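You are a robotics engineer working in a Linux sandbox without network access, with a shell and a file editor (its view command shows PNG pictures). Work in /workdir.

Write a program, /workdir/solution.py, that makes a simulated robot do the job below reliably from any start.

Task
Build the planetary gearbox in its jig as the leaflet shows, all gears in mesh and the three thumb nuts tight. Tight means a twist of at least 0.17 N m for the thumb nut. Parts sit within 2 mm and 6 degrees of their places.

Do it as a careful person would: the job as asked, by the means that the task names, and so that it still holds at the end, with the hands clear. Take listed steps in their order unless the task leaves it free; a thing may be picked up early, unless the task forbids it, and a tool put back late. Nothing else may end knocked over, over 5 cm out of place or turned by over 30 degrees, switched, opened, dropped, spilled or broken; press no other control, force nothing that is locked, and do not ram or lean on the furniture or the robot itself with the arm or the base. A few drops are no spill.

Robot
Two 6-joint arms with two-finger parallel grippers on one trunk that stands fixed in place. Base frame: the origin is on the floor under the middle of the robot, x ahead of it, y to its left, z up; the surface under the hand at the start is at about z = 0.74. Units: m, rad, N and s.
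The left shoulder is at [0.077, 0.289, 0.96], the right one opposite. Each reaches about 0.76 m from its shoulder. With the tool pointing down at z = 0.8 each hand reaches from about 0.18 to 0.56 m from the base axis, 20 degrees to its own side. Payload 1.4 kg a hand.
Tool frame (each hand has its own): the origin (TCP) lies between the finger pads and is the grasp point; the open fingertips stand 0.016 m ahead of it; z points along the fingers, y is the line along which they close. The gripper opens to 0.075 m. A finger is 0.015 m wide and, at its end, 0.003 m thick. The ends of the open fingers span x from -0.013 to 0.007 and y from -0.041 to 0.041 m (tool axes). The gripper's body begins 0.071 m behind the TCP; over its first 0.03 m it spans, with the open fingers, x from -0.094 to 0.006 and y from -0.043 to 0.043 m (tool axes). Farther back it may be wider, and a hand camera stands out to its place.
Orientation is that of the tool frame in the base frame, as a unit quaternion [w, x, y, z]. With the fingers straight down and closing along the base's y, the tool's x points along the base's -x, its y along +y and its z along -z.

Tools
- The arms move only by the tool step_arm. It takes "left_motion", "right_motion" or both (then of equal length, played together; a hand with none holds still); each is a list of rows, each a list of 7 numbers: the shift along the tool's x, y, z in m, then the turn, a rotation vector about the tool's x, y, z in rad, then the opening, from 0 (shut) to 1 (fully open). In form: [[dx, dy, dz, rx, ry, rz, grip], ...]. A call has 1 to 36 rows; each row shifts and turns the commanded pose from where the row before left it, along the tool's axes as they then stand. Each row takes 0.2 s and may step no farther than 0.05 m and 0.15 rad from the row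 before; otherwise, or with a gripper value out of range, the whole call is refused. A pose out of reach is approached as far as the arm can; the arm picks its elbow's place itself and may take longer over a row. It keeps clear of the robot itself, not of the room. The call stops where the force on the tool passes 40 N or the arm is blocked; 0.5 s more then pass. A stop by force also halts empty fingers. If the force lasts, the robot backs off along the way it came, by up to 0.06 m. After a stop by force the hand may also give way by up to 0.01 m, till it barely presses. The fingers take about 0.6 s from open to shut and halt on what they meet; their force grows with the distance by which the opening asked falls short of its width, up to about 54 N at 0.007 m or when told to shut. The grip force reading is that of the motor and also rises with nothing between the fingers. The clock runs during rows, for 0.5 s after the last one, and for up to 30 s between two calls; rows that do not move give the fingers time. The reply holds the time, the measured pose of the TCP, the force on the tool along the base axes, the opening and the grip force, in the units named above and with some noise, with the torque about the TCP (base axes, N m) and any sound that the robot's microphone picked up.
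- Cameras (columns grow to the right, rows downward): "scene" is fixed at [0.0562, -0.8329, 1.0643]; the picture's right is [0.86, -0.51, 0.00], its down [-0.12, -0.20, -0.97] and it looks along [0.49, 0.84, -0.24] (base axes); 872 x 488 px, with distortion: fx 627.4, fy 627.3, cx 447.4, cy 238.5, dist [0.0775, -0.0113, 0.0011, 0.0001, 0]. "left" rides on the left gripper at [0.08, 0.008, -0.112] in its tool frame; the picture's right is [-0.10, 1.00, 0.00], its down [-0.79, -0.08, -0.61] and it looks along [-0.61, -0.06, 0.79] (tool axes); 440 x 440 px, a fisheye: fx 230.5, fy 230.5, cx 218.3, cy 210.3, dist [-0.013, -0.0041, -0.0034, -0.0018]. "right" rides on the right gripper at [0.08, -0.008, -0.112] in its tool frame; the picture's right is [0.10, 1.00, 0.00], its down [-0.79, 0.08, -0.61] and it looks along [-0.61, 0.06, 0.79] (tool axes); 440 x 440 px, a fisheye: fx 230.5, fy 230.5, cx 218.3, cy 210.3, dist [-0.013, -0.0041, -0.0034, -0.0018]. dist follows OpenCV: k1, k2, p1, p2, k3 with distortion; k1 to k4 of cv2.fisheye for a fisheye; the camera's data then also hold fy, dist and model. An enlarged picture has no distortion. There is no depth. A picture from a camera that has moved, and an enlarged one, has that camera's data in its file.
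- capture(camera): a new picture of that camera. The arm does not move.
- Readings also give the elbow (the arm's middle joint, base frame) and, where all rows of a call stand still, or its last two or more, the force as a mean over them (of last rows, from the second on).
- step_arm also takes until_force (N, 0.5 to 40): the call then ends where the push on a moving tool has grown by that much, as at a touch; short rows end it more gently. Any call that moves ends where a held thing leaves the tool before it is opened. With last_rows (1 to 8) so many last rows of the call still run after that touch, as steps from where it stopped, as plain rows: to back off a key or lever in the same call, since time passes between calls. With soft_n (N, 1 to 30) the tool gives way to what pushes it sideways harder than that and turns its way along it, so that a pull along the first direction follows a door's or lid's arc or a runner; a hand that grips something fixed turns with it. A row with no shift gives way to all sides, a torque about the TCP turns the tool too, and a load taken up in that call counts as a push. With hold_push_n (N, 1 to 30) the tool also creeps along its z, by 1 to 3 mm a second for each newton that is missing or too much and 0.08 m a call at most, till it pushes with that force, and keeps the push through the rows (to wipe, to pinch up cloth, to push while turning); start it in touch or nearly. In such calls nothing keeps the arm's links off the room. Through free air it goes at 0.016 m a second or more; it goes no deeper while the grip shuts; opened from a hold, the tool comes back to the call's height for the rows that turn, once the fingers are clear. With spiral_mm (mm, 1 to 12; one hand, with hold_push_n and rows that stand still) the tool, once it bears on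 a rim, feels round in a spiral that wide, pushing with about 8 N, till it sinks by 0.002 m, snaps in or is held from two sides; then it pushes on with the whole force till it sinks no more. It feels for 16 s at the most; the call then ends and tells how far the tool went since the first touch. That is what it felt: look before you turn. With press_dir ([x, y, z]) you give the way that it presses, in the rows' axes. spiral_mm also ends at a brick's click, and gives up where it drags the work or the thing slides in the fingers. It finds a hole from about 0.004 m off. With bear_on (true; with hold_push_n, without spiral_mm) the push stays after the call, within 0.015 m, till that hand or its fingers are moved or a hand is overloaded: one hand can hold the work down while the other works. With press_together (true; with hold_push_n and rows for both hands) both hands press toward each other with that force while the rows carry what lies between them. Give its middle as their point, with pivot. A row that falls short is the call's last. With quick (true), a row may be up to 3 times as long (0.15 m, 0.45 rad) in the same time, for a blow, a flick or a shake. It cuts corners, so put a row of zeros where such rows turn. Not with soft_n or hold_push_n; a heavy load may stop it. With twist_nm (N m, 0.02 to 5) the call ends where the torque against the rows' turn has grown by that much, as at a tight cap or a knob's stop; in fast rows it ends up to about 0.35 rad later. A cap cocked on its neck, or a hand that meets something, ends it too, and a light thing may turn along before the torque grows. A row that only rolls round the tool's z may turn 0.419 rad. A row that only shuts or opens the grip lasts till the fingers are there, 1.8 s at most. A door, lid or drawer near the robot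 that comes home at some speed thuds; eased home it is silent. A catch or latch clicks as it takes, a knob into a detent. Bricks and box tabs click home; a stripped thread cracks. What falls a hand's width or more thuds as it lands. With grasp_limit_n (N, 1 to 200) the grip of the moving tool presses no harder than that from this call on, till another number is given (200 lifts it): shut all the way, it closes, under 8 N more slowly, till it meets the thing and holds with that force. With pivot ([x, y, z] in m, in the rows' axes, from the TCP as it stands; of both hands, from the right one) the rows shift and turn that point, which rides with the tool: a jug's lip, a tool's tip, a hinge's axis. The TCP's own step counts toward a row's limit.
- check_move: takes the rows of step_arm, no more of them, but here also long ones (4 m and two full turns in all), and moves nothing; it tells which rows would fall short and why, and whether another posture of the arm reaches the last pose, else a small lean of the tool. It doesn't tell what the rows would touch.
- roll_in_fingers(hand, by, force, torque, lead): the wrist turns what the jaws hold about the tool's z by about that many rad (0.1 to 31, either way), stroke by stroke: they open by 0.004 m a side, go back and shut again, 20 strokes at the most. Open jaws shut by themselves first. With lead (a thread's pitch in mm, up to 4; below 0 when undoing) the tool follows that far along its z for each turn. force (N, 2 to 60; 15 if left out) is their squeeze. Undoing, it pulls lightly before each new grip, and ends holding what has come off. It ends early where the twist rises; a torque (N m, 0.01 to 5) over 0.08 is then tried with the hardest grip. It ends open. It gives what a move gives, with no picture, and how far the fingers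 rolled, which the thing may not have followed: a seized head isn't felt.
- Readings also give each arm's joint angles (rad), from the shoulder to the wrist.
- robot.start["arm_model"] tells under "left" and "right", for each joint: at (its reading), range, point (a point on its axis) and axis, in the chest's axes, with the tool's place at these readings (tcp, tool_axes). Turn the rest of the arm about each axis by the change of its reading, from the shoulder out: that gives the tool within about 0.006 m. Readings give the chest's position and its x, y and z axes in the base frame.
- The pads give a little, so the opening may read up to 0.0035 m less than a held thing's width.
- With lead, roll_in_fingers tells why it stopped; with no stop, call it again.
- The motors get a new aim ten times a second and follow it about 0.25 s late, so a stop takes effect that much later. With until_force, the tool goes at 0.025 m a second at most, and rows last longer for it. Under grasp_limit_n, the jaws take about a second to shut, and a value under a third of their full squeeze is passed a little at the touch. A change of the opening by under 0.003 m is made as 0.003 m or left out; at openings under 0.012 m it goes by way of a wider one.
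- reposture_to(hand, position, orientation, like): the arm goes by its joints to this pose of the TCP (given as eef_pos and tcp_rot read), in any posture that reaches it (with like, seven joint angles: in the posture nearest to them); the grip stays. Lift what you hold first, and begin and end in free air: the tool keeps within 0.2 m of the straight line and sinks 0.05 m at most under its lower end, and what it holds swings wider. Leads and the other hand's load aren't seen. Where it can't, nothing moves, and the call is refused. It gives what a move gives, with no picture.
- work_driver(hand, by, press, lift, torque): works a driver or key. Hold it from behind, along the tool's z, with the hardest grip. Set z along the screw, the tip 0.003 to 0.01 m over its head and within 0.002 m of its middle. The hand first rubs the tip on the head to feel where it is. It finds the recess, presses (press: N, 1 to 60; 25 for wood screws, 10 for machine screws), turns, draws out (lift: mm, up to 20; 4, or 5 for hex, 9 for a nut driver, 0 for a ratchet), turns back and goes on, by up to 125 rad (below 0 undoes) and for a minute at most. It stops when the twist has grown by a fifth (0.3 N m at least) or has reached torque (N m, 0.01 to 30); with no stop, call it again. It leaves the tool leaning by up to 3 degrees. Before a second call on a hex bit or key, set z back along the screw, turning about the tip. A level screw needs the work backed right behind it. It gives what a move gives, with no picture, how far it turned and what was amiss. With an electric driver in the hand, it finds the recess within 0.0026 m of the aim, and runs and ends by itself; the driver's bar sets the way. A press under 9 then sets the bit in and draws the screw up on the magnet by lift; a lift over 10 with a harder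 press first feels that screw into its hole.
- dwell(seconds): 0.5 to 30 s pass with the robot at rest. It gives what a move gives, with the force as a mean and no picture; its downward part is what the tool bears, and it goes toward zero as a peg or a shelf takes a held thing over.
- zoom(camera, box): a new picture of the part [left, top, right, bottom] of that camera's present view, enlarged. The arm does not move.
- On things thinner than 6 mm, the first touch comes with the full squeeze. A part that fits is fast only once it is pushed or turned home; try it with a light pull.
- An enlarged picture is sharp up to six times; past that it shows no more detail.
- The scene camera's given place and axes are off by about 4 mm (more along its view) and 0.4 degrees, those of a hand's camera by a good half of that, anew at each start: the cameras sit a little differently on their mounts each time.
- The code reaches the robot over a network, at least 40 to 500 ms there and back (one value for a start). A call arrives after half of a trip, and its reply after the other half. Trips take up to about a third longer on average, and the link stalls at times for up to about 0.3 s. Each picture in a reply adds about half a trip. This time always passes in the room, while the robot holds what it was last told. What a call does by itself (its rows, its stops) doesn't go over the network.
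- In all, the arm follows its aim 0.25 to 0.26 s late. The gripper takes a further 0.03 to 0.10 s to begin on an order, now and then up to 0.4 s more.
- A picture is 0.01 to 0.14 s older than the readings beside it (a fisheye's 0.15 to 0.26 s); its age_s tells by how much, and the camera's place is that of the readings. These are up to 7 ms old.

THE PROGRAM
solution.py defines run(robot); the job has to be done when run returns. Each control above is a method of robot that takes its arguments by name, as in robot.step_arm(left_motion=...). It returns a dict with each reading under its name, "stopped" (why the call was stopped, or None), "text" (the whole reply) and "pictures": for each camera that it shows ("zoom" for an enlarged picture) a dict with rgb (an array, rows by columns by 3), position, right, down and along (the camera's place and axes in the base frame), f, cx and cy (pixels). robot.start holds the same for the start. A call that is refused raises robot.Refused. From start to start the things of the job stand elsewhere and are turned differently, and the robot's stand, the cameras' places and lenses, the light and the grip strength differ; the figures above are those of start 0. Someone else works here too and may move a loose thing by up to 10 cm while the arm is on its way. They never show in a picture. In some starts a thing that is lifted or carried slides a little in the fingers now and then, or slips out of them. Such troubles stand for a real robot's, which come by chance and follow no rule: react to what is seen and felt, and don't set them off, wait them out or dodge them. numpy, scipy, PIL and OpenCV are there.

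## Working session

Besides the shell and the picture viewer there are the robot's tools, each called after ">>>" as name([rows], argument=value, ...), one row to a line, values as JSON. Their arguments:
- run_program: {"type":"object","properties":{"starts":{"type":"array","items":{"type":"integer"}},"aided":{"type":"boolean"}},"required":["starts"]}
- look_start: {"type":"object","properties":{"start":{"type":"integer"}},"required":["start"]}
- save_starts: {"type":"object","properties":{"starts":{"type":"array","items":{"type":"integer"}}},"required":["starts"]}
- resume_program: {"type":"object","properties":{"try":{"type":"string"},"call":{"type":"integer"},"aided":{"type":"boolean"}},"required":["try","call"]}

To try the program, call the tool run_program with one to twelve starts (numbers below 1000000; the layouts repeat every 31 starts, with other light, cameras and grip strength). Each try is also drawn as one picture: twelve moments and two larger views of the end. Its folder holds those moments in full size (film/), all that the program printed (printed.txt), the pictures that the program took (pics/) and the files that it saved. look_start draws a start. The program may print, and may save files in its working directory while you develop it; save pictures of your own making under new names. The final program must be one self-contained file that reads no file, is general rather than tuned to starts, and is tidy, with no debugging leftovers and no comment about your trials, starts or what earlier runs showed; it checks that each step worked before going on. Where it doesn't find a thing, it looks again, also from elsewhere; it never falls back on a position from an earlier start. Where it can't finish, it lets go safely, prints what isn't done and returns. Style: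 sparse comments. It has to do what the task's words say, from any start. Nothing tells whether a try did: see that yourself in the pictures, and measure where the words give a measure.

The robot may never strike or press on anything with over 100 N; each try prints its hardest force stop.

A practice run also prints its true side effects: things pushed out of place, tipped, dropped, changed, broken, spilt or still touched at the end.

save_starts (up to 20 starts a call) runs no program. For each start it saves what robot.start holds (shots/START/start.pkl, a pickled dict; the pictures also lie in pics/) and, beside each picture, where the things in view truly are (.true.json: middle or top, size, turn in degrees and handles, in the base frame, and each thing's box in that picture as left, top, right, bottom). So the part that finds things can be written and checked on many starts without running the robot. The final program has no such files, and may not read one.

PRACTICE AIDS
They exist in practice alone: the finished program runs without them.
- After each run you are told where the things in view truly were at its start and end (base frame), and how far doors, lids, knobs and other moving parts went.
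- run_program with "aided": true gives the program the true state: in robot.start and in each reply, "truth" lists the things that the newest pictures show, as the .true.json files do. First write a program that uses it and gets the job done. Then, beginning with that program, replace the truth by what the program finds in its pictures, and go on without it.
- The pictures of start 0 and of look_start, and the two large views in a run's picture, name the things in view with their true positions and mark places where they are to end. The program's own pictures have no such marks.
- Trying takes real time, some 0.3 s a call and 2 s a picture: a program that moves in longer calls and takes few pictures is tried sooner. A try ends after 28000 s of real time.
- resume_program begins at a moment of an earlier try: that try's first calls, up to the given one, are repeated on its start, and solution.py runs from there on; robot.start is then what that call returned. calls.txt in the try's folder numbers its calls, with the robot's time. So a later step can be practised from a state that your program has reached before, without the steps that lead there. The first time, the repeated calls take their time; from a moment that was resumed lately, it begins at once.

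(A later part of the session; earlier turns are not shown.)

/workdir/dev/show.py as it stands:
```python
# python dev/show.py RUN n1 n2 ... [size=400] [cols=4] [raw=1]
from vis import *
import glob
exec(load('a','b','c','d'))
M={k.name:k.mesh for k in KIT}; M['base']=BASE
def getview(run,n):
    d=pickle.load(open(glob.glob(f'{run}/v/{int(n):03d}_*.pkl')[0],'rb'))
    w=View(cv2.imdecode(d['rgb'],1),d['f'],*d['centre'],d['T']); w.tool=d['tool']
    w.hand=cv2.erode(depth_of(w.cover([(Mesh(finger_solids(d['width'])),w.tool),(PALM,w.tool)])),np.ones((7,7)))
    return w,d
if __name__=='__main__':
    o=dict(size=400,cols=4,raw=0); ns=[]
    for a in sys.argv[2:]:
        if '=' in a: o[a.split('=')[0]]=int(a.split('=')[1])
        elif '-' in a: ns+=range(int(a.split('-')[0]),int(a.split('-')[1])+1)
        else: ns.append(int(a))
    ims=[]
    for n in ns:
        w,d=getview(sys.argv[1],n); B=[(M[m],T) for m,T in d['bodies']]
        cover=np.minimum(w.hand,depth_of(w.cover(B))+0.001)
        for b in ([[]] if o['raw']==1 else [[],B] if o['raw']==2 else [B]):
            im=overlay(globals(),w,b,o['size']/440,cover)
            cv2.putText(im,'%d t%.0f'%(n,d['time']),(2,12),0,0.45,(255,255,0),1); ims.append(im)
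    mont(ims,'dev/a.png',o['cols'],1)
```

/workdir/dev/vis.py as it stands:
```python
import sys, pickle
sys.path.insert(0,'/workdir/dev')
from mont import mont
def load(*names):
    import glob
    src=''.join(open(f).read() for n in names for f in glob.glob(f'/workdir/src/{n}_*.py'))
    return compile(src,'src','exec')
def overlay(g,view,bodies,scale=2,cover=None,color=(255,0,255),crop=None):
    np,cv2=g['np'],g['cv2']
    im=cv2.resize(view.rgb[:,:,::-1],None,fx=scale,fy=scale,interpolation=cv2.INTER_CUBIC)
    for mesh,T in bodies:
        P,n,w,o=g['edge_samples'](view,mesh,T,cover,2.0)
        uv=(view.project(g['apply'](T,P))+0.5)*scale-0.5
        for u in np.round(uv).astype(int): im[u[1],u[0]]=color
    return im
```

```bash
cd /workdir && sed -n '/STEP 14/,$p' runs/016_start17/trace.txt | grep -v -E "^\[.*\] jig v| goal " | sed -E 's/^\[ *([0-9]+)\.[0-9] #([0-9]+) r([0-9]+)\]/\1 #\2 r\3/; s/ sight.*//' | cut -c1-150 | head -150
```

```text
240 #154 r513 === STEP 14 thumb nut
240 #154 r513 PICK thumb nut right lean 1 in part 0 tilt 1 w 24.20 slack 0.67
246 #156 r521 identify v87 thumb nut OK edge 0.56 col 0.51 n 437 tilt 0 [-113.5 -179.8 -16.3] low 756.1
250 #158 r525  lower [0.3 0.0 16.2 0.2 0.0 0.0] -> [0.2 0.2 -0.2 0.2 -0.1 0.0] F [0.1 -0.3 1.2]
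252 #159 r533  picked width 24.0 [0.0 0.3 -0.4 0.2 0.0 0.0] [-1.6 0.6 2.3]
257 #161 r549 held v88 thumb nut edge 0.54 width 24.0 change [0.9 0.1 -0.5 0.1 -0.6 -0.1]
261 #164 r578 STOP stopped in row 2 (right hand): the force on the tool changed by as much as was asked; the commanded pose now lies on the row's lin
261 #164 r578  lower [0.2 -0.6 4.4 -0.3 0.6 0.0] -> [0.5 -0.1 2.0 -0.2 0.2 -0.1] F [1.0 -0.2 0.8]
265 #165 r618  WIGGLE 2.00 [1.4 -0.0 -0.9 0.3 -0.1 0.4] F [-0.3 -0.8 5.6]
268 #168 r653  lower [1.4 -0.0 1.2 0.3 -0.1 0.4] -> [1.2 0.1 0.8 0.4 -0.1 0.3] F [0.2 -0.2 9.8]
268 #168 r653  release tilt 0 lean 1
271 #171 r664 identify v91 thumb nut OK edge 0.58 col 0.71 n 426 tilt 1 [-25.4 -44.1 60.0] low 831.4
271 #171 r664 PLACED thumb nut [0.5 0.9 1.9 -0.1 0.2 -1.8]
271 #171 r664 CHECKPOINT 14 171
271 #171 r664 SCREW right pitch 7 range 100.46 -59.54 [408.0 -170.1 829.6]
277 #174 r672 NUT v93 0.53 z 52.55 [-0.7 -0.3] tilt 1.1 yaw -2.2
290 #178 r742 stroke [1.7 -0.2 -1.6 -0.0 0.0 0.6] [2.4 0.8 2.9] twist 0.018
303 #181 r813 stroke [1.1 0.3 -1.7 0.1 -0.4 0.6] [2.5 1.0 3.6] twist 0.016
316 #184 r887 stroke [0.7 0.5 -2.3 0.4 -0.5 0.3] [-0.5 0.6 2.1] twist 0.051
320 #187 r900 NUT v95 0.48 z 50.57 [-0.9 -0.5] tilt 0.5 yaw 11.6
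332 #193 r984 NUT v97 0.49 z 50.97 [-1.3 -0.3] tilt 0.3 yaw 1.3
342 #198 r1069 NUT v99 0.47 z 51.15 [-1.1 -0.5] tilt 0.6 yaw -1.3
355 #201 r1156 stroke [0.8 1.3 -2.5 0.2 -0.6 0.4] heading -59.54 [-1.3 -1.5 2.0] twist 0.054
370 #204 r1255 stroke [1.1 1.2 -2.5 0.1 -0.8 0.7] heading -59.54 [2.5 0.8 6.0] twist 0.054
385 #207 r1346 stroke [0.9 0.9 -3.7 0.3 -0.8 0.5] heading -59.54 [2.5 0.0 4.9] twist 0.024
399 #210 r1423 stroke [0.9 0.7 -4.2 0.1 -0.6 0.4] heading -59.54 [0.2 -0.5 3.2] twist 0.070
413 #213 r1506 stroke [1.1 1.0 -4.7 0.1 -1.0 0.5] heading -59.54 [3.0 -0.1 3.2] twist 0.053
428 #216 r1597 stroke [1.2 0.2 -5.3 -0.1 -1.0 0.4] heading -59.54 [-2.3 -1.4 0.7] twist 0.033
443 #219 r1688 stroke [0.5 1.8 -5.7 0.0 -0.9 0.4] heading -59.54 [2.0 0.0 3.0] twist 0.004
457 #222 r1782 stroke [1.0 1.3 -6.3 0.1 -1.3 0.1] heading -59.54 [2.4 -0.6 4.2] twist 0.083
472 #225 r1875 stroke [0.9 1.1 -6.7 0.1 -1.3 -0.1] heading -59.54 [2.8 -2.0 5.8] twist 0.033
486 #228 r1977 stroke [0.9 0.9 -7.1 -0.2 -1.5 0.3] heading -59.54 [2.7 -0.4 5.8] twist 0.034
503 #231 r2104 STOP stopped in row 29 (right hand): the torque grew by the amount asked; the commanded pose is now the measured one
503 #231 r2104 stroke [1.6 0.3 -7.4 -0.4 -1.8 0.0] heading -54.91 [1.5 1.1 1.6] twist -0.112
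509 #234 r2118 NUT v101 0.16 z 46.29 [-0.4 6.4] tilt 4.6 yaw -2.5
513 #237 r2127 final 1 [0.1 -0.7 1.1 -0.1 -0.2 0.8] [0.1 0.4 5.2] Mz 0.060 twist 0.060 w 0.0
514 #238 r2137 final 2 [0.4 -0.8 1.1 -0.0 -0.3 0.8] [-1.9 -1.2 1.2] Mz 0.030 twist 0.025 w 0.0
515 #239 r2147 final 3 [0.7 -0.8 1.1 -0.1 -0.2 0.8] [-0.3 0.0 2.0] Mz 0.050 twist 0.049 w 0.0
516 #240 r2157 final 4 [0.8 -0.3 1.5 -0.3 -0.5 0.7] [2.0 1.3 2.7] Mz 0.070 twist 0.075 w 0.0
517 #241 r2167 final 5 [1.4 -0.9 1.3 -0.3 -0.3 1.2] [-0.8 -0.7 -0.1] Mz 0.030 twist 0.027 w 0.0
518 #242 r2177 final 6 [0.8 -0.8 1.3 -0.2 -0.4 0.7] [1.3 -0.7 4.6] Mz -0.030 twist -0.027 w 0.0
518 #243 r2187 final 7 [0.3 -0.2 1.4 -0.3 -0.2 1.0] [-1.9 -1.7 0.5] Mz 0.020 twist 0.016 w 0.0
519 #244 r2197 final 8 [0.9 -0.9 1.6 -0.3 -0.3 0.9] [-1.7 -1.0 0.0] Mz 0.010 twist 0.005 w 0.0
520 #245 r2207 final 9 [1.1 -0.9 1.6 -0.4 -0.5 0.9] [2.4 0.8 2.7] Mz 0.010 twist 0.017 w 0.0
521 #246 r2218 final 10 [0.7 -0.6 1.4 -0.4 -0.2 1.1] [-1.6 -1.7 3.2] Mz 0.060 twist 0.056 w 0.0
522 #247 r2229 final 11 [0.7 -0.4 1.3 -0.5 -0.6 0.8] [1.2 0.2 4.2] Mz 0.000 twist 0.002 w 0.0
523 #248 r2239 final 12 [0.8 0.1 1.5 -0.2 -0.4 1.0] [-3.0 -1.5 -0.7] Mz 0.020 twist 0.015 w 0.0
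524 #249 r2249 final 13 [0.9 -0.1 1.4 -0.3 -0.3 1.2] [-0.8 -0.1 1.8] Mz 0.040 twist 0.039 w 0.0
525 #250 r2260 final 14 [1.1 -0.0 1.4 -0.5 -0.6 0.7] [1.3 0.0 4.0] Mz 0.050 twist 0.052 w 0.0
526 #251 r2270 final 15 [1.6 -0.6 1.3 -0.2 -0.7 1.0] [-0.4 -0.6 3.4] Mz 0.030 twist 0.029 w 0.0
527 #252 r2279 final 16 [1.7 -0.5 1.3 -0.4 -0.8 1.1] [-2.7 -0.6 1.7] Mz 0.040 twist 0.034 w 0.0
528 #253 r2291 final 17 [2.0 -0.5 1.7 -0.2 -0.7 0.8] [3.2 0.8 4.0] Mz 0.030 twist 0.037 w 0.0
529 #254 r2300 final 18 [1.9 -0.1 1.3 -0.4 -0.8 1.0] [-1.9 -1.2 1.9] Mz 0.020 twist 0.016 w 0.0
530 #255 r2310 final 19 [2.2 -0.7 1.7 -0.2 -0.8 1.0] [2.2 0.8 2.9] Mz 0.040 twist 0.045 w 0.0
531 #256 r2321 final 20 [2.2 -0.4 1.4 -0.4 -0.8 0.8] [0.2 -0.2 2.3] Mz 0.040 twist 0.040 w 0.0
532 #257 r2331 final 21 [2.4 -0.2 1.5 -0.2 -0.7 1.0] [2.2 0.8 5.3] Mz -0.010 twist -0.006 w 0.0
533 #258 r2341 final 22 [2.4 -0.2 1.5 -0.4 -0.9 1.0] [2.1 0.6 4.9] Mz 0.050 twist 0.054 w 0.0
534 #259 r2351 final 23 [0.9 1.2 1.7 -0.0 -0.4 0.9] [0.8 0.7 5.8] Mz 0.040 twist 0.040 w 0.0
535 #260 r2360 final 24 [0.5 1.1 1.6 -0.0 -0.4 1.0] [-1.8 -0.5 0.4] Mz 0.050 twist 0.050 w 0.0
537 #263 r2374 NUT v103 0.53 z 45.87 [-0.4 -0.8] tilt 0.6 yaw -0.3
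537 #263 r2374 CHECKPOINT 14t 263
537 #263 r2374 === STEP 15 thumb nut
537 #263 r2374 PICK thumb nut right lean 14 in part 14 tilt 1 w 24.20 slack 0.89
543 #265 r2380 identify v104 thumb nut OK edge 0.67 col 0.61 n 415 tilt 1 [52.6 -373.4 -26.5] low 745.5
549 #269 r2385  lower [0.5 1.0 16.8 0.1 0.2 0.1] -> [0.8 0.8 -0.9 0.1 0.2 0.0] F [-0.2 0.8 -0.4]
550 #270 r2387  picked width 23.5 [1.2 0.1 -1.5 -0.1 0.1 0.0] [0.5 -0.3 0.3]
556 #272 r2397 held v105 thumb nut edge 0.47 width 23.5 change [-1.2 0.9 0.6 -0.2 -0.3 -1.1]
561 #276 r2423 STOP stopped in row 2 (right hand): the force on the tool changed by as much as was asked; the commanded pose now lies on the row's lin
561 #276 r2423  lower [0.6 -0.3 5.1 0.0 0.1 0.0] -> [-0.4 -0.7 1.5 -0.0 0.3 -0.0] F [-3.0 -1.6 -1.3]
561 #276 r2423  release tilt 0 lean 13
564 #279 r2434 identify v108 thumb nut OK edge 0.57 col 0.94 n 440 tilt 0 [-27.2 44.3 59.6] low 830.5
564 #279 r2434 PLACED thumb nut [-1.1 -0.7 1.5 0.3 -0.5 0.1]
564 #279 r2434 CHECKPOINT 15 279
564 #279 r2434 SCREW right pitch 7 range 111.79 -48.21 [409.8 -83.2 829.2]
567 #282 r2439 NUT v110 0.57 z 52.59 [-1.2 -0.9] tilt 0.5 yaw 0.1
581 #286 r2517 stroke [0.4 0.7 -2.5 0.0 0.1 0.6] [4.6 1.6 2.8] twist 0.060
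594 #289 r2594 stroke [0.2 0.7 -2.7 0.6 -0.0 0.5] [4.0 2.7 1.6] twist 0.070
607 #292 r2670 stroke [-0.5 1.1 -2.2 0.8 0.1 0.6] [2.7 2.6 3.8] twist 0.040
611 #295 r2681 NUT v112 0.53 z 51.14 [-0.9 -0.8] tilt 0.5 yaw -7.4
622 #301 r2739 NUT v114 0.52 z 51.09 [-0.8 -0.8] tilt 0.2 yaw -11.4
633 #306 r2794 NUT v116 0.53 z 51.10 [-0.8 -0.7] tilt 0.2 yaw -12.0
646 #309 r2863 stroke [1.0 0.9 -1.2 -0.3 -0.7 0.8] heading -48.21 [2.7 0.7 5.6] twist 0.064
661 #312 r2944 stroke [0.9 0.9 -2.1 -0.3 -0.7 0.6] heading -48.21 [2.7 1.0 3.7] twist 0.054
675 #315 r3023 stroke [1.1 0.7 -3.8 -0.3 -0.7 0.8] heading -48.21 [-2.0 -2.8 -0.4] twist 0.064
690 #318 r3106 stroke [1.1 0.6 -3.7 -0.2 -0.8 0.4] heading -48.21 [0.8 -3.6 1.8] twist 0.019
704 #321 r3185 stroke [1.6 -0.0 -3.9 0.0 -0.9 0.6] heading -48.21 [1.0 -0.2 4.9] twist 0.049
719 #324 r3265 stroke [1.4 0.3 -5.6 -0.2 -1.2 0.8] heading -48.21 [0.5 -1.6 0.9] twist 0.049
734 #327 r3348 stroke [1.3 0.2 -5.8 -0.1 -1.5 0.4] heading -48.21 [-1.3 -3.4 0.2] twist 0.061
749 #330 r3436 stroke [1.6 -0.1 -6.5 -0.0 -1.5 0.6] heading -48.21 [-1.8 -3.1 0.8] twist 0.060
764 #333 r3534 stroke [1.6 -0.1 -6.9 -0.2 -1.6 0.4] heading -48.21 [0.6 -3.4 1.3] twist 0.047
778 #336 r3629 stroke [1.4 -0.4 -7.2 0.1 -1.6 0.3] heading -48.21 [-0.8 -2.0 1.2] twist 0.060
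793 #339 r3723 stroke [1.3 0.1 -8.5 0.3 -1.9 0.4] heading -48.21 [3.7 0.5 4.1] twist 0.035
807 #342 r3802 STOP stopped in row 13 (right hand): the torque grew by the amount asked; the commanded pose is now the measured one
807 #342 r3802 stroke [3.8 2.9 -7.6 1.2 -2.5 -0.0] heading 44.58 [-0.3 -0.7 -0.3] twist -0.081
810 #345 r3814 NUT v118 0.54 z 46.24 [0.4 -1.2] tilt 1.8 yaw 3.6
816 #349 r3834 final 1 [-0.8 -0.2 0.5 -0.0 0.3 1.4] [1.6 1.0 1.5] Mz 0.170 twist 0.173 w 23.5
817 #350 r3843 final 2 [-0.6 -0.7 0.5 -0.1 0.2 2.0] [2.9 1.9 1.2] Mz 0.170 twist 0.176 w 23.5
818 #351 r3852 final 3 [-0.5 -0.6 0.5 -0.2 0.2 2.1] [-2.0 -2.3 0.1] Mz 0.180 twist 0.176 w 23.5
819 #352 r3860 final 4 [-0.6 -0.8 0.3 -0.2 -0.0 2.2] [1.5 0.5 2.1] Mz 0.180 twist 0.183 w 23.5
820 #353 r3869 final 5 [-0.3 -0.7 0.4 -0.2 0.3 2.6] [-1.1 -1.7 0.2] Mz 0.190 twist 0.188 w 23.5
821 #354 r3880 final 6 [-0.4 -0.4 0.5 -0.2 0.1 2.2] [0.6 -0.3 1.7] Mz 0.190 twist 0.191 w 23.2
822 #355 r3889 final 7 [-0.2 -0.3 0.4 -0.1 0.3 2.4] [-1.5 -2.5 -0.9] Mz 0.240 twist 0.237 w 23.2
823 #356 r3897 final 8 [-0.4 0.0 0.3 -0.1 0.3 2.2] [-3.5 -3.1 0.3] Mz 0.310 twist 0.305 w 23.2
824 #357 r3905 final 9 [-0.2 -0.0 0.2 -0.2 0.4 2.6] [-2.7 -0.9 0.4] Mz 0.240 twist 0.236 w 23.2
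825 #358 r3914 final 10 [-0.3 0.2 0.3 -0.2 0.1 2.7] [-1.9 -2.4 0.2] Mz 0.360 twist 0.358 w 23.2
826 #359 r3922 final 11 [-0.2 0.1 0.4 -0.0 0.2 2.8] [0.1 -0.6 0.4] Mz 0.320 twist 0.320 w 23.2
826 #360 r3931 final 12 [-0.1 0.3 0.5 -0.0 0.2 2.9] [-1.3 -0.5 0.0] Mz 0.310 twist 0.308 w 23.2
827 #361 r3940 final 13 [0.1 0.1 0.5 -0.1 0.1 2.9] [-1.2 -0.4 0.3] Mz 0.380 twist 0.378 w 23.2
828 #362 r3949 final 14 [0.2 0.0 0.5 0.1 0.1 3.4] [-2.5 -1.5 0.5] Mz 0.370 twist 0.366 w 23.2
829 #363 r3959 final 15 [0.3 0.0 0.5 -0.1 0.2 3.3] [-1.2 -1.1 -0.1] Mz 0.410 twist 0.408 w 23.2
830 #364 r3968 final 16 [0.4 -0.0 0.4 -0.1 0.1 3.7] [-2.5 -2.3 0.8] Mz 0.460 twist 0.456 w 23.2
831 #365 r3978 final 17 [0.4 -0.0 0.5 -0.1 0.2 3.6] [-2.8 -2.9 -0.3] Mz 0.520 twist 0.516 w 23.2
834 #368 r3990 NUT v120 0.56 z 45.76 [-0.2 -0.7] tilt 0.5 yaw -1.4
834 #368 r3990 CHECKPOINT 15t 368
834 #368 r3990 END cpu 58.11
```

```bash
cd /workdir && cat > dev/tf.sh <<'E'
#!/bin/bash
# full trace from a pattern on
sed -n "/$2/,\$p" /workdir/runs/$1/trace.txt | grep -v -E "${X:-^\[.*\] jig v| goal |final |CHECKPOINT}" | sed -E 's/^\[ *([0-9]+)\.[0-9] #([0-9]+) r([0-9]+)\]/\1 #\2/; s/ sight.*//; s/STOP stopped in row ([0-9]+) \((left|right) hand\): (.{0,38}).*/STOP r\1 \3/' | cut -c1-${W:-140} | head -${3:-100}
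E
chmod +x dev/tf.sh; dev/tf.sh 016_start19 "STEP 14" 110
```

```text
187 #132 === STEP 14 thumb nut
187 #132 PICK thumb nut right lean 12 in part 14 tilt 9 w 24.20 slack 0.95
192 #134 identify v64 thumb nut OK edge 0.54 col 0.36 n 413 tilt 0 [-102.6 -344.2 -14.9] low 754.4
196 #136  lower [1.5 -0.2 17.4 -0.1 -0.5 0.0] -> [2.1 0.2 1.0 -0.0 -0.4 0.1] F [-0.9 1.0 1.1]
198 #138  picked width 23.5 [0.8 1.0 -1.3 -0.1 -0.0 0.2] [0.2 0.0 -0.7]
203 #141 held v65 thumb nut edge 0.49 width 23.5 change [-1.9 -0.0 1.6 0.6 -1.3 -0.6]
209 #146  lower [0.1 0.1 5.9 0.0 0.1 -0.1] -> [-0.3 -0.1 0.0 -0.2 0.1 0.0] F [-5.6 -0.9 0.6]
209 #146  release tilt 0 lean 12
211 #149 identify v68 thumb nut OK edge 0.53 col 0.81 n 427 tilt 1 [-26.9 -45.6 59.7] low 830.2
211 #149 PLACED thumb nut [-0.8 -0.6 1.5 -0.2 -0.8 0.9]
211 #149 SCREW right pitch 7 range 101.76 -58.24 [503.2 -123.2 828.8]
214 #152 NUT v70 0.50 z 52.08 [-0.8 -0.3] tilt 0.1 yaw 1.2
227 #157 stroke [1.3 -0.2 -2.2 -0.1 -0.1 -0.1] [3.2 0.8 3.6] twist 0.047
231 #160 NUT v72 0.48 z 51.75 [-0.9 -0.7] tilt 0.8 yaw -3.4
241 #166 NUT v74 0.44 z 51.50 [-1.3 -0.4] tilt 0.9 yaw 7.4
251 #172 NUT v76 0.47 z 51.78 [-1.0 -0.5] tilt 0.1 yaw -6.9
263 #175 stroke [1.8 -0.4 -1.7 -0.4 -0.5 0.1] heading -58.24 [3.0 -0.6 4.0] twist 0.016
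277 #178 stroke [2.4 -0.8 0.1 -0.5 -0.5 0.5] heading -58.24 [3.6 -0.8 4.7] twist 0.067
291 #181 stroke [1.7 -0.3 -2.5 -0.1 -0.4 0.1] heading -58.24 [6.0 1.4 2.0] twist 0.055
305 #184 stroke [1.8 -0.5 -1.9 -0.0 -0.1 0.4] heading -58.24 [0.8 -1.1 1.5] twist 0.028
319 #187 stroke [1.2 -0.3 -1.9 0.5 -0.2 0.4] heading -58.24 [-3.3 -1.3 1.6] twist 0.073
333 #190 stroke [1.7 -1.3 -1.7 0.6 -0.4 0.2] heading -58.24 [4.3 1.1 4.1] twist 0.011
347 #193 stroke [1.5 -1.0 -2.4 0.6 -0.4 0.4] heading -58.24 [4.7 0.4 5.5] twist 0.038
361 #196 stroke [1.1 0.3 -1.4 0.8 -0.1 0.4] heading -58.24 [2.6 -0.6 3.1] twist 0.025
375 #199 stroke [1.0 -0.7 -2.7 1.0 0.0 0.2] heading -58.24 [-1.2 -0.7 1.3] twist 0.061
389 #202 stroke [1.4 -0.9 -3.3 1.0 -0.1 0.3] heading -58.24 [-3.9 -0.4 0.4] twist 0.051
403 #205 stroke [1.6 -0.9 -4.3 1.4 0.1 0.3] heading -58.24 [3.7 1.9 2.3] twist 0.070
417 #208 stroke [1.5 -0.9 -3.4 1.8 0.1 0.2] heading -58.24 [3.0 2.6 1.6] twist 0.020
423 #211 NUT v78 0.12 z 46.80 [-2.1 4.1] tilt 0.2 yaw 4.8
448 #241 NUT v80 0.50 z 45.84 [-0.4 -0.8] tilt 1.2 yaw -6.3
448 #241 === STEP 15 thumb nut
448 #241 PICK thumb nut right lean 20 in part 21 tilt 1 w 24.20 slack 0.92
452 #243 identify v81 thumb nut OK edge 0.54 col 0.49 n 409 tilt 0 [-110.2 -75.8 -16.4] low 754.5
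456 #245  lower [0.6 1.1 17.0 0.0 -0.1 0.4] -> [-1.3 -0.9 0.9 0.0 0.2 0.4] F [-2.2 -0.3 2.2]
457 #246  picked width 23.8 [-1.0 -1.3 0.2 0.2 -0.1 0.3] [0.7 0.8 0.6]
462 #248 held v82 thumb nut edge 0.50 width 23.8 change [-0.3 -1.8 0.3 0.4 0.7 -0.1]
467 #254  lower [-0.0 -0.5 5.4 -0.1 0.2 0.2] -> [-0.3 -0.8 1.2 -0.1 0.0 0.2] F [-0.2 -0.5 2.4]
467 #254  release tilt 0 lean 22
469 #257 identify v85 thumb nut OK edge 0.55 col 0.93 n 427 tilt 1 [-26.7 44.6 59.4] low 829.7
469 #257 PLACED thumb nut [-0.8 -0.5 1.2 -1.0 0.6 1.0]
469 #257 SCREW right pitch 21 range 103.30 -40.70 [502.4 -31.1 828.6]
472 #260 NUT v87 0.59 z 51.95 [-1.0 -1.0] tilt 0.9 yaw 1.4
485 #265 stroke [2.4 -0.4 -2.2 -0.4 -0.8 0.8] [3.9 2.5 3.6] twist 0.063
488 #268 NUT v89 0.57 z 51.16 [-1.2 -0.9] tilt 0.8 yaw 11.0
499 #274 NUT v91 0.58 z 51.12 [-1.4 -0.4] tilt 0.9 yaw -5.5
508 #279 NUT v93 0.58 z 51.11 [-1.1 -0.9] tilt 0.7 yaw -11.9
520 #282 stroke [1.4 0.2 1.3 0.0 -0.2 0.3] heading -40.70 [-2.8 -3.0 -0.4] twist 0.100
533 #285 stroke [1.2 0.5 1.2 -0.0 -0.5 0.6] heading -40.70 [-5.5 -3.8 0.8] twist 0.060
545 #288 stroke [1.6 -0.8 1.4 0.3 -0.6 0.6] heading -40.70 [-4.4 -3.9 2.2] twist 0.060
559 #291 stroke [0.9 0.2 -0.7 0.5 -0.0 0.4] heading -40.70 [-4.6 -4.3 -0.2] twist 0.048
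572 #294 stroke [0.5 0.0 -1.4 0.4 -0.5 0.5] heading -40.70 [-1.5 -2.9 0.2] twist 0.059
585 #297 stroke [1.1 -0.4 0.7 0.5 -0.4 0.3] heading -40.70 [-4.6 -3.1 0.9] twist 0.092
598 #300 stroke [1.4 -0.1 0.3 0.2 -0.5 0.6] heading -40.70 [4.9 2.8 3.6] twist 0.017
611 #303 stroke [-0.3 0.3 -1.6 0.4 -0.3 0.6] heading -40.70 [-4.0 -5.0 -0.2] twist 0.084
623 #306 stroke [0.8 -0.6 -1.0 0.6 -0.5 0.8] heading -40.70 [-4.7 -4.0 -0.6] twist 0.074
636 #309 stroke [-0.5 0.9 0.8 0.6 -0.2 0.5] heading -40.70 [0.7 0.0 1.2] twist 0.058
649 #312 stroke [0.5 -0.1 -0.6 0.4 -0.6 0.8] heading -40.70 [3.8 3.2 2.7] twist 0.006
662 #315 stroke [0.7 -0.8 0.2 0.5 -0.7 0.7] heading -40.70 [-4.7 -4.4 -1.1] twist 0.064
667 #318 NUT v95 0.16 z 51.21 [1.2 0.0] tilt 3.6 yaw 3.8
693 #347 NUT v97 0.63 z 46.42 [-0.6 -0.7] tilt 1.7 yaw 7.7
693 #347 === STEP 16 thumb nut
693 #347 PICK thumb nut right lean 28 in part 28 tilt 1 w 24.20 slack 1.09
698 #349 identify v98 thumb nut OK edge 0.50 col 0.57 n 398 tilt 1 [-45.1 -366.2 -25.8] low 740.9
698 #349  NOT PICKED width 54.1 [-0.4 1.2 34.5 0.6 -0.2 2.1] [2.4 0.0 -0.6]
698 #349 PICK thumb nut right lean 29 in part 28 tilt 1 w 24.20 slack 0.78
701 #351 identify v99 thumb nut OK edge 0.48 col 0.53 n 434 tilt 2 [-43.0 -363.8 -26.3] low 740.4
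706 #354  lower [0.5 -1.4 19.8 -0.1 -0.3 -0.2] -> [-0.0 -0.3 0.8 0.0 0.0 -0.1] F [0.4 -0.8 0.0]
707 #355  picked width 23.8 [0.5 -0.6 0.9 -0.2 0.0 -0.5] [-0.9 0.6 2.7]
714 #357 held v100 thumb nut edge 0.54 width 23.8 change [0.5 0.4 1.0 -0.9 1.0 -0.2]
721 #365  lower [1.8 1.7 8.4 0.1 -0.6 -0.0] -> [3.9 2.2 0.9 0.5 -1.0 0.0] F [1.9 1.8 5.7]
721 #365  release tilt 2 lean 32
723 #368 identify v103 thumb nut no edge 0.32 col 0.01 n 212 tilt 84 [55.1 1.5 48.3] low 814.5
727 #372 identify v105 thumb nut no edge 0.26 col 0.10 n 172 tilt 140 [63.5 1.1 63.5] low 828.9
733 #376 identify v107 thumb nut no edge 0.19 col 0.00 n 191 tilt 90 [53.4 -2.2 56.3] low 820.5
733 #376 TROUBLE the thumb nut is not where it was thought to be
737 #379 identify v108 thumb nut no edge 0.43 col 0.49 n 51 tilt 125 [78.8 -145.2 -9.8] low 752.9
737 #380 identify v109 thumb nut OK edge 0.61 col 0.54 n 120 tilt 89 [102.2 25.9 -11.9] low 752.8
737 #380 scan v110 [50.0 2.8 -16.7]
737 #380 TROUBLE the thumb nut is not where it was thought to be
740 #383 identify v111 thumb nut no edge 0.26 col 0.46 n 114 tilt 103 [-6.5 -63.5 -7.7] low 755.2
740 #384 identify v112 thumb nut OK edge 0.62 col 0.56 n 183 tilt 90 [101.1 21.5 -10.2] low 754.4
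740 #384 scan v113 [102.2 25.9 -16.8]
740 #384 TROUBLE the thumb nut is not where it was thought to be
744 #387 identify v114 thumb nut no edge 0.44 col 0.00 n 103 tilt 74 [-18.4 -56.3 -9.4] low 754.3
744 #388 identify v115 thumb nut OK edge 0.59 col 0.53 n 183 tilt 90 [101.3 22.9 -10.2] low 754.4
744 #388 scan v116 [101.1 21.5 -16.8]
744 #388 TROUBLE the thumb nut is not where it was thought to be
748 #391 identify v117 thumb nut OK edge 0.60 col 0.53 n 176 tilt 90 [101.4 23.6 -10.5] low 754.1
748 #391 scan v118 [101.3 22.9 -16.8]
748 #391 TROUBLE the thumb nut is not where it was thought to be
750 #394 identify v119 thumb nut OK edge 0.59 col 0.53 n 180 tilt 90 [101.1 23.1 -10.2] low 754.4
750 #394 scan v120 [101.4 23.5 -16.8]
750 #394 TROUBLE the thumb nut is not where it was thought to be
753 #397 identify v121 thumb nut OK edge 0.61 col 0.54 n 178 tilt 90 [102.4 23.9 -9.5] low 755.1
753 #397 scan v122 [101.1 23.1 -16.8]
753 #397 TROUBLE the thumb nut is not where it was thought to be
756 #400 identify v123 thumb nut OK edge 0.61 col 0.54 n 175 tilt 91 [100.5 22.4 -10.2] low 754.4
756 #400 scan v124 [102.4 23.9 -16.8]
756 #400 TROUBLE the thumb nut is not where it was thought to be
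759 #403 identify v125 thumb nut OK edge 0.62 col 0.56 n 185 tilt 90 [101.9 22.2 -9.9] low 754.7
759 #403 scan v126 [100.5 22.3 -16.8]
759 #403 TROUBLE the thumb nut is not where it was thought to be
761 #406 identify v127 thumb nut no edge 0.23 col 0.45 n 127 tilt 107 [-6.6 -63.3 -5.2] low 757.5
761 #407 identify v128 thumb nut OK edge 0.62 col 0.56 n 186 tilt 90 [101.9 22.3 -10.0] low 754.7
761 #407 scan v129 [101.8 22.2 -16.8]
761 #407 TROUBLE the thumb nut is not where it was thought to be
765 #410 identify v130 thumb nut OK edge 0.59 col 0.52 n 177 tilt 90 [101.5 23.7 -10.0] low 754.6
765 #410 scan v131 [101.9 22.2 -16.8]
765 #410 TROUBLE the thumb nut is not where it was thought to be
765 #410 CRASH Traceback (most recent call last):
```

```bash
cd /workdir && dev/tf.sh 016_start23 "STEP 14" 75
```

```text
209 #126 === STEP 14 thumb nut
209 #126 PICK thumb nut right lean 28 in part 28 tilt 3 w 24.20 slack 1.08
215 #128 identify v61 thumb nut OK edge 0.56 col 0.57 n 418 tilt 1 [-71.2 -380.0 -30.3] low 740.3
215 #128  NOT PICKED width 54.2 [-1.1 2.8 40.4 -1.4 -1.3 0.2] [0.6 0.6 0.0]
215 #128 PICK thumb nut right lean 28 in part 28 tilt 1 w 24.20 slack 1.12
218 #130 identify v62 thumb nut OK edge 0.52 col 0.50 n 432 tilt 1 [-71.6 -380.7 -30.6] low 740.0
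224 #133  lower [-0.2 -0.0 17.5 -0.1 0.1 0.1] -> [-0.4 -0.2 0.3 -0.2 0.1 -0.0] F [-0.8 0.0 0.1]
225 #134  picked width 23.9 [0.7 -0.3 0.1 -0.1 -0.0 -0.0] [-2.3 0.7 0.8]
230 #136 held v63 thumb nut edge 0.49 width 23.9 change [-1.8 -0.7 2.0 -0.7 -0.1 0.2]
236 #140 STOP r2 the force on the tool changed by as mu
236 #140  lower [-0.3 -0.5 4.7 -0.0 0.4 -0.1] -> [-0.5 -0.1 1.4 0.1 0.3 -0.0] F [-3.7 -1.4 -1.4]
236 #140  release tilt 0 lean 28
238 #143 identify v66 thumb nut OK edge 0.58 col 0.83 n 401 tilt 1 [-27.0 -45.6 59.1] low 829.8
238 #143 PLACED thumb nut [-1.0 -0.6 1.0 -0.5 -0.1 -8.5]
238 #143 SCREW right pitch 35 range 92.99 -43.01 [548.9 -72.0 829.0]
242 #146 NUT v68 0.56 z 51.20 [-0.8 -0.4] tilt 0.4 yaw -8.4
256 #151 stroke [0.9 0.6 -2.4 0.2 -0.3 0.6] [-4.8 -2.3 -0.6] twist 0.087
268 #154 stroke [1.7 0.3 -1.5 0.5 -0.3 0.2] [-5.2 -4.3 -2.3] twist 0.079
280 #157 stroke [1.8 0.1 0.0 0.3 -0.5 0.4] [-5.4 -3.1 0.3] twist 0.096
283 #160 NUT v70 0.56 z 49.81 [-0.7 -0.5] tilt 0.3 yaw -0.4
294 #165 NUT v72 0.61 z 49.86 [-0.6 -0.3] tilt 0.3 yaw -12.8
305 #171 NUT v74 0.56 z 49.66 [-0.5 -0.4] tilt 0.2 yaw 3.0
318 #174 stroke [1.8 -0.4 0.2 0.2 -0.7 0.3] heading -43.01 [-5.1 -5.0 -0.2] twist 0.117
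331 #177 stroke [1.8 -0.3 0.8 -0.2 -0.7 0.1] heading -43.01 [-5.3 -4.1 1.0] twist 0.075
345 #180 stroke [1.4 0.1 -1.2 0.4 -0.3 0.4] heading -43.01 [-0.6 -2.0 -0.1] twist 0.047
358 #183 stroke [1.7 -0.6 0.9 -0.1 -0.8 0.5] heading -43.01 [-4.8 -3.6 0.6] twist 0.082
372 #186 stroke [1.5 -0.3 -1.8 0.3 -0.5 0.1] heading -43.01 [-4.0 -4.6 -0.2] twist 0.074
385 #189 stroke [1.8 -0.6 0.9 -0.0 -0.9 0.2] heading -43.01 [3.6 2.5 6.1] twist 0.064
398 #192 stroke [1.3 -0.4 0.3 0.3 -0.5 0.4] heading -43.01 [-4.4 -4.4 2.2] twist 0.115
411 #195 stroke [1.5 -0.3 -1.0 0.1 -0.5 0.2] heading -43.01 [-4.7 -4.1 0.8] twist 0.095
425 #198 stroke [1.3 -0.2 -0.3 0.3 -0.6 0.3] heading -43.01 [-3.7 -2.7 0.6] twist 0.019
438 #201 stroke [1.6 -0.3 -2.1 0.5 -0.4 0.3] heading -43.01 [-3.8 -4.4 -0.1] twist 0.052
452 #204 stroke [1.3 -0.2 -2.1 0.4 -0.4 0.6] heading -43.01 [-3.2 -4.0 -0.9] twist 0.061
467 #207 stroke [1.4 -0.3 -0.5 0.4 -0.5 0.3] heading -43.01 [-4.6 -3.9 -0.4] twist 0.074
472 #210 NUT v76 0.20 z 48.73 [-0.2 -2.0] tilt 1.0 yaw 12.2
503 #239 NUT v78 0.19 z 49.91 [-1.0 -0.9] tilt 1.9 yaw 5.2
503 #239 === STEP 15 thumb nut
503 #239 PICK thumb nut right lean 35 in part 35 tilt 1 w 24.20 slack 1.06
509 #241 identify v79 thumb nut OK edge 0.61 col 0.55 n 421 tilt 1 [-23.7 -317.1 -16.9] low 753.6
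513 #243  lower [0.4 0.2 16.6 0.2 0.1 0.5] -> [-0.2 0.1 0.6 0.3 0.2 0.5] F [1.0 -0.7 1.4]
514 #244  picked width 23.9 [0.7 -0.5 0.7 -0.0 -0.1 0.2] [3.0 0.0 3.0]
520 #246 held v80 thumb nut edge 0.54 width 23.9 change [-1.2 0.1 2.3 0.7 -0.7 0.4]
529 #254  lower [-0.0 -0.2 6.0 -0.0 0.1 -0.1] -> [1.2 0.6 1.0 0.2 -0.4 0.0] F [1.6 1.2 5.8]
529 #254  release tilt 0 lean 35
532 #257 identify v83 thumb nut OK edge 0.61 col 0.92 n 436 tilt 1 [-26.4 44.9 58.7] low 829.4
532 #257 PLACED thumb nut [-0.5 -0.2 0.6 -1.0 0.8 10.4]
532 #257 SCREW right pitch 42 range 88.96 -23.04 [547.9 16.5 829.0]
535 #260 NUT v85 0.58 z 51.18 [-0.3 -0.5] tilt 0.5 yaw 10.6
548 #264 stroke [2.5 1.2 1.2 0.3 -0.9 0.4] [-3.6 -3.1 1.6] twist 0.042
552 #265 TEXT ['heard: thud, thud']
559 #267 stroke [1.0 1.2 -1.3 0.3 -0.5 0.6] [-5.0 -4.6 -0.1] twist 0.049
571 #270 stroke [0.2 0.7 -1.6 0.2 -0.4 0.6] [-4.5 -4.4 -0.8] twist 0.087
574 #273 NUT v87 0.09 z 51.26 [4.4 -2.8] tilt 4.3 yaw 9.0
584 #277 NUT v89 0.10 z 51.84 [-3.7 1.5] tilt 4.7 yaw -8.1
595 #282 NUT v91 0.10 z 52.34 [0.1 -2.3] tilt 0.4 yaw -2.2
607 #285 stroke [1.9 2.3 0.5 0.7 -0.4 0.1] heading -23.04 [-4.6 -4.6 -0.8] twist 0.089
620 #288 stroke [0.8 1.9 0.1 0.5 -0.3 0.3] heading -23.04 [-4.4 -4.4 -0.6] twist 0.060
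632 #291 stroke [0.7 1.9 0.8 0.4 -0.2 0.5] heading -23.04 [-4.1 -4.1 -0.7] twist 0.067
645 #294 stroke [-0.0 1.3 -0.2 0.4 -0.1 0.7] heading -23.04 [-4.0 -3.8 -0.5] twist 0.056
657 #297 stroke [-0.6 1.4 -0.3 0.4 -0.2 0.5] heading -23.04 [-3.6 -3.9 0.8] twist 0.077
670 #300 stroke [-0.8 1.6 -0.3 0.4 -0.2 0.5] heading -23.04 [-2.1 -3.2 -0.4] twist 0.019
682 #303 stroke [-1.2 1.0 0.1 0.3 -0.2 0.5] heading -23.04 [-3.9 -3.9 -0.7] twist 0.050
695 #306 stroke [-1.0 1.9 1.9 0.4 -0.5 0.3] heading -23.04 [-3.8 -3.8 0.8] twist 0.031
708 #309 stroke [-1.5 1.3 1.3 0.4 -0.2 0.6] heading -23.04 [-3.2 -3.2 0.3] twist 0.044
720 #312 stroke [-1.5 1.6 1.2 0.4 -0.3 0.4] heading -23.04 [-2.3 -4.0 0.2] twist 0.087
733 #315 stroke [-2.2 1.1 0.6 0.3 -0.2 0.2] heading -23.04 [-3.2 -3.7 0.1] twist 0.070
746 #318 stroke [-2.2 1.6 1.7 0.3 -0.3 0.3] heading -23.04 [-3.9 -4.2 -0.3] twist 0.068
751 #321 NUT v93 0.18 z 49.35 [0.3 -4.1] tilt 14.9 yaw -9.0
782 #351 NUT v95 0.07 z 51.07 [-5.2 0.6] tilt 3.1 yaw 6.1
782 #351 === STEP 16 thumb nut
782 #351 PICK thumb nut right lean 45 in part 133 tilt 177 w 24.20 slack 0.55
789 #353 identify v96 thumb nut no edge 0.32 col 0.80 n 510 tilt 167 [-176.8 -186.1 -29.4] low 736.9
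789 #353 TROUBLE the thumb nut is not where it was thought to be
793 #356 identify v97 thumb nut OK edge 0.52 col 0.34 n 150 tilt 3 [-177.6 -182.2 -14.6] low 753.0
793 #356 scan v98 [-176.1 -188.9 -15.5]
```

```bash
cd /workdir && dev/tf.sh 016_start23 "STEP 16" 22 | tail -17; echo; X="^\[.*\] jig v| goal |CHECKPOINT|stroke|final ([0-9]|1[0-9]|2[0-3]) " dev/tf.sh 016_start25 "STEP 14" 62
```

```text
793 #356 scan v98 [-176.1 -188.9 -15.5]
793 #356 PICK thumb nut right lean 41 in part 42 tilt 3 w 24.20 slack 0.51
801 #358 identify v99 thumb nut no edge 0.29 col 0.51 n 399 tilt 161 [-176.9 -179.6 -27.0] low 738.2
801 #358 TROUBLE the thumb nut is not where it was thought to be
805 #361 identify v100 thumb nut no edge 0.43 col 0.52 n 97 tilt 57 [-69.4 -62.7 -9.9] low 754.4
805 #362 identify v101 thumb nut OK edge 0.54 col 0.52 n 254 tilt 178 [-181.3 -179.9 -15.8] low 752.7
805 #362 scan v102 [-177.6 -182.2 -15.5]
805 #362 PICK thumb nut right lean 39 in part 140 tilt 178 w 24.20 slack 0.86
813 #364 identify v103 thumb nut OK edge 0.56 col 0.24 n 324 tilt 2 [-179.1 -179.9 -27.1] low 740.6
813 #364  NOT PICKED width 53.9 [0.7 6.0 49.8 -157.3 86.9 5.8] [0.1 0.6 1.8]
813 #364 PICK thumb nut right lean 40 in part 42 tilt 2 w 24.20 slack 0.57
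821 #366 identify v104 thumb nut OK edge 0.51 col 0.54 n 481 tilt 180 [-177.6 -179.6 -29.3] low 739.5
821 #366  NOT PICKED width 53.9 [-11.9 2.0 59.8 -48.4 -171.6 -0.5] [0.2 -0.8 0.9]
821 #366 TROUBLE the thumb nut is not where it was thought to be
825 #369 identify v105 thumb nut OK edge 0.53 col 0.50 n 119 tilt 57 [-69.6 -62.8 -9.8] low 754.6
825 #369 scan v106 [-177.4 -179.6 -15.5]
825 #369 TROUBLE the thumb nut is not where it was thought to be

217 #148 === STEP 14 thumb nut
217 #148 PICK thumb nut right lean 15 in part 14 tilt 1 w 24.20 slack 0.90
223 #150 identify v67 thumb nut OK edge 0.59 col 0.62 n 431 tilt 0 [-36.5 -325.2 -15.5] low 755.1
227 #153  lower [0.3 -0.8 18.7 -0.1 0.0 -0.5] -> [-0.9 0.2 0.3 -0.0 0.1 -0.3] F [0.3 0.0 0.8]
228 #154  picked width 23.8 [0.1 -0.7 -0.1 -0.2 -0.3 -0.4] [1.0 -0.8 -0.4]
233 #157 held v68 thumb nut edge 0.47 width 23.8 change [-3.2 -1.0 -0.5 0.1 -0.9 -0.0]
238 #161  lower [0.3 0.5 6.1 -0.1 -0.0 0.1] -> [-0.3 1.1 0.7 -0.1 -0.0 0.2] F [1.2 0.4 0.2]
238 #161  release tilt 0 lean 13
241 #164 identify v71 thumb nut OK edge 0.54 col 0.74 n 433 tilt 1 [-27.0 -45.6 59.7] low 830.5
241 #164 PLACED thumb nut [-0.9 -0.6 1.6 -0.4 -1.1 -0.2]
241 #164 SCREW right pitch 7 range 107.48 -52.52 [421.5 -111.9 829.0]
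243 #167 NUT v73 0.51 z 52.18 [-0.7 -0.4] tilt 0.5 yaw 0.0
260 #174 NUT v75 0.49 z 51.27 [-0.9 -0.4] tilt 0.9 yaw -2.4
270 #179 NUT v77 0.48 z 51.63 [-1.2 -0.4] tilt 0.7 yaw 10.0
279 #183 NUT v79 0.49 z 51.45 [-1.1 -0.4] tilt 0.8 yaw 9.2
453 #222 NUT v81 0.49 z 46.23 [0.2 -1.0] tilt 1.9 yaw 6.6
477 #249 final 24 [2.7 1.4 0.8 0.3 -0.7 0.9] [-1.7 -0.9 0.6] Mz -0.010 twist -0.011 w 23.9
480 #252 NUT v83 0.50 z 45.51 [-0.4 -0.8] tilt 1.5 yaw 1.2
480 #252 === STEP 15 thumb nut
480 #252 PICK thumb nut right lean 14 in part 14 tilt 0 w 24.20 slack 0.84
483 #254 identify v84 thumb nut OK edge 0.50 col 0.27 n 440 tilt 1 [-49.0 -130.9 -17.1] low 754.1
488 #257  lower [-0.3 1.2 17.5 -0.0 0.0 0.0] -> [-0.1 0.8 -0.6 0.0 0.2 -0.0] F [-0.8 -0.4 1.2]
489 #258  picked width 23.5 [0.9 0.9 -0.9 0.2 -0.0 0.4] [-0.9 -0.1 1.3]
493 #260 held v85 thumb nut edge 0.45 width 23.5 change [0.2 -0.5 0.3 0.7 0.8 -1.6]
497 #264  lower [-0.0 -0.5 5.3 -0.2 0.1 0.2] -> [-0.0 -0.6 0.9 -0.0 -0.1 0.1] F [0.6 0.5 -0.4]
497 #264  release tilt 0 lean 15
500 #267 identify v88 thumb nut OK edge 0.55 col 0.93 n 437 tilt 0 [-26.7 44.4 59.3] low 830.2
500 #267 PLACED thumb nut [-0.7 -0.6 1.2 0.4 -0.1 0.2]
500 #267 SCREW right pitch 7 range 117.67 -42.33 [420.5 -21.7 829.1]
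503 #270 NUT v90 0.55 z 52.17 [-0.6 -0.7] tilt 0.2 yaw 0.2
520 #278 NUT v92 0.51 z 51.62 [-0.4 -0.6] tilt 0.7 yaw -1.3
531 #284 NUT v94 0.49 z 51.76 [-0.8 -0.9] tilt 0.6 yaw -11.1
540 #289 NUT v96 0.50 z 52.06 [-0.8 -0.9] tilt 1.0 yaw 11.2
716 #328 NUT v98 0.16 z 51.08 [-0.3 1.8] tilt 4.2 yaw 7.5
741 #355 final 24 [2.4 0.5 -0.1 0.2 -0.2 0.7] [-2.3 -3.0 -1.9] Mz 0.010 twist 0.004 w 23.9
743 #358 NUT v100 0.27 z 46.70 [0.0 0.3] tilt 4.5 yaw 4.3
743 #358 === STEP 16 thumb nut
743 #358 PICK thumb nut right lean 8 in part 35 tilt 40 w 24.20 slack 0.50
748 #360 identify v101 thumb nut no edge 0.46 col 0.19 n 361 tilt 36 [-150.1 -249.2 -26.8] low 741.9
748 #360 TROUBLE the thumb nut is not where it was thought to be
751 #363 identify v102 thumb nut OK edge 0.59 col 0.44 n 188 tilt 34 [-148.1 -249.7 -26.8] low 741.9
751 #363 scan v103 [-146.8 -251.0 -19.0]
751 #363 PICK thumb nut right lean 8 in part 35 tilt 34 w 24.20 slack 0.60
755 #365 identify v104 thumb nut no edge 0.48 col 0.15 n 363 tilt 35 [-150.3 -250.0 -26.5] low 742.1
755 #365 TROUBLE the thumb nut is not where it was thought to be
758 #368 identify v105 thumb nut OK edge 0.61 col 0.42 n 178 tilt 35 [-148.1 -249.6 -27.1] low 741.6
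758 #368 scan v106 [-148.1 -249.7 -19.0]
758 #368 PICK thumb nut right lean 8 in part 35 tilt 35 w 24.20 slack 0.59
762 #370 identify v107 thumb nut no edge 0.48 col 0.13 n 365 tilt 35 [-150.3 -250.0 -26.1] low 742.6
762 #370 TROUBLE the thumb nut is not where it was thought to be
765 #373 identify v108 thumb nut OK edge 0.59 col 0.43 n 186 tilt 35 [-150.9 -249.1 -16.6] low 752.1
765 #373 scan v109 [-148.1 -249.6 -19.0]
765 #373 PICK thumb nut right lean 6 in part 35 tilt 35 w 24.20 slack 0.56
768 #375 identify v110 thumb nut no edge 0.51 col 0.11 n 351 tilt 35 [-150.0 -249.8 -26.3] low 742.4
768 #375 TROUBLE the thumb nut is not where it was thought to be
772 #378 identify v111 thumb nut OK edge 0.57 col 0.44 n 181 tilt 36 [-148.4 -250.3 -27.1] low 741.6
772 #378 scan v112 [-150.9 -249.1 -19.0]
772 #378 PICK thumb nut right lean 8 in part 35 tilt 36 w 24.20 slack 0.57
775 #380 identify v113 thumb nut no edge 0.45 col 0.12 n 362 tilt 35 [-150.2 -250.0 -26.1] low 742.5
775 #380 TROUBLE the thumb nut is not where it was thought to be
778 #383 identify v114 thumb nut OK edge 0.59 col 0.44 n 183 tilt 34 [-150.8 -249.4 -16.7] low 752.0
778 #383 scan v115 [-148.4 -250.3 -19.0]
```

```bash
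cd /workdir && OMP_NUM_THREADS=1 python dev/show.py runs/016_start23 63 66 68 70 76 78 80 83 85 87 96 97 raw=0 size=330 cols=6 && cp dev/a.png dev/b.png && OMP_NUM_THREADS=1 python dev/show.py runs/016_start19 72 76 78 80 89 95 97 100 101 102 103 105 raw=0 size=330 cols=6
```

```text
(no output)
```

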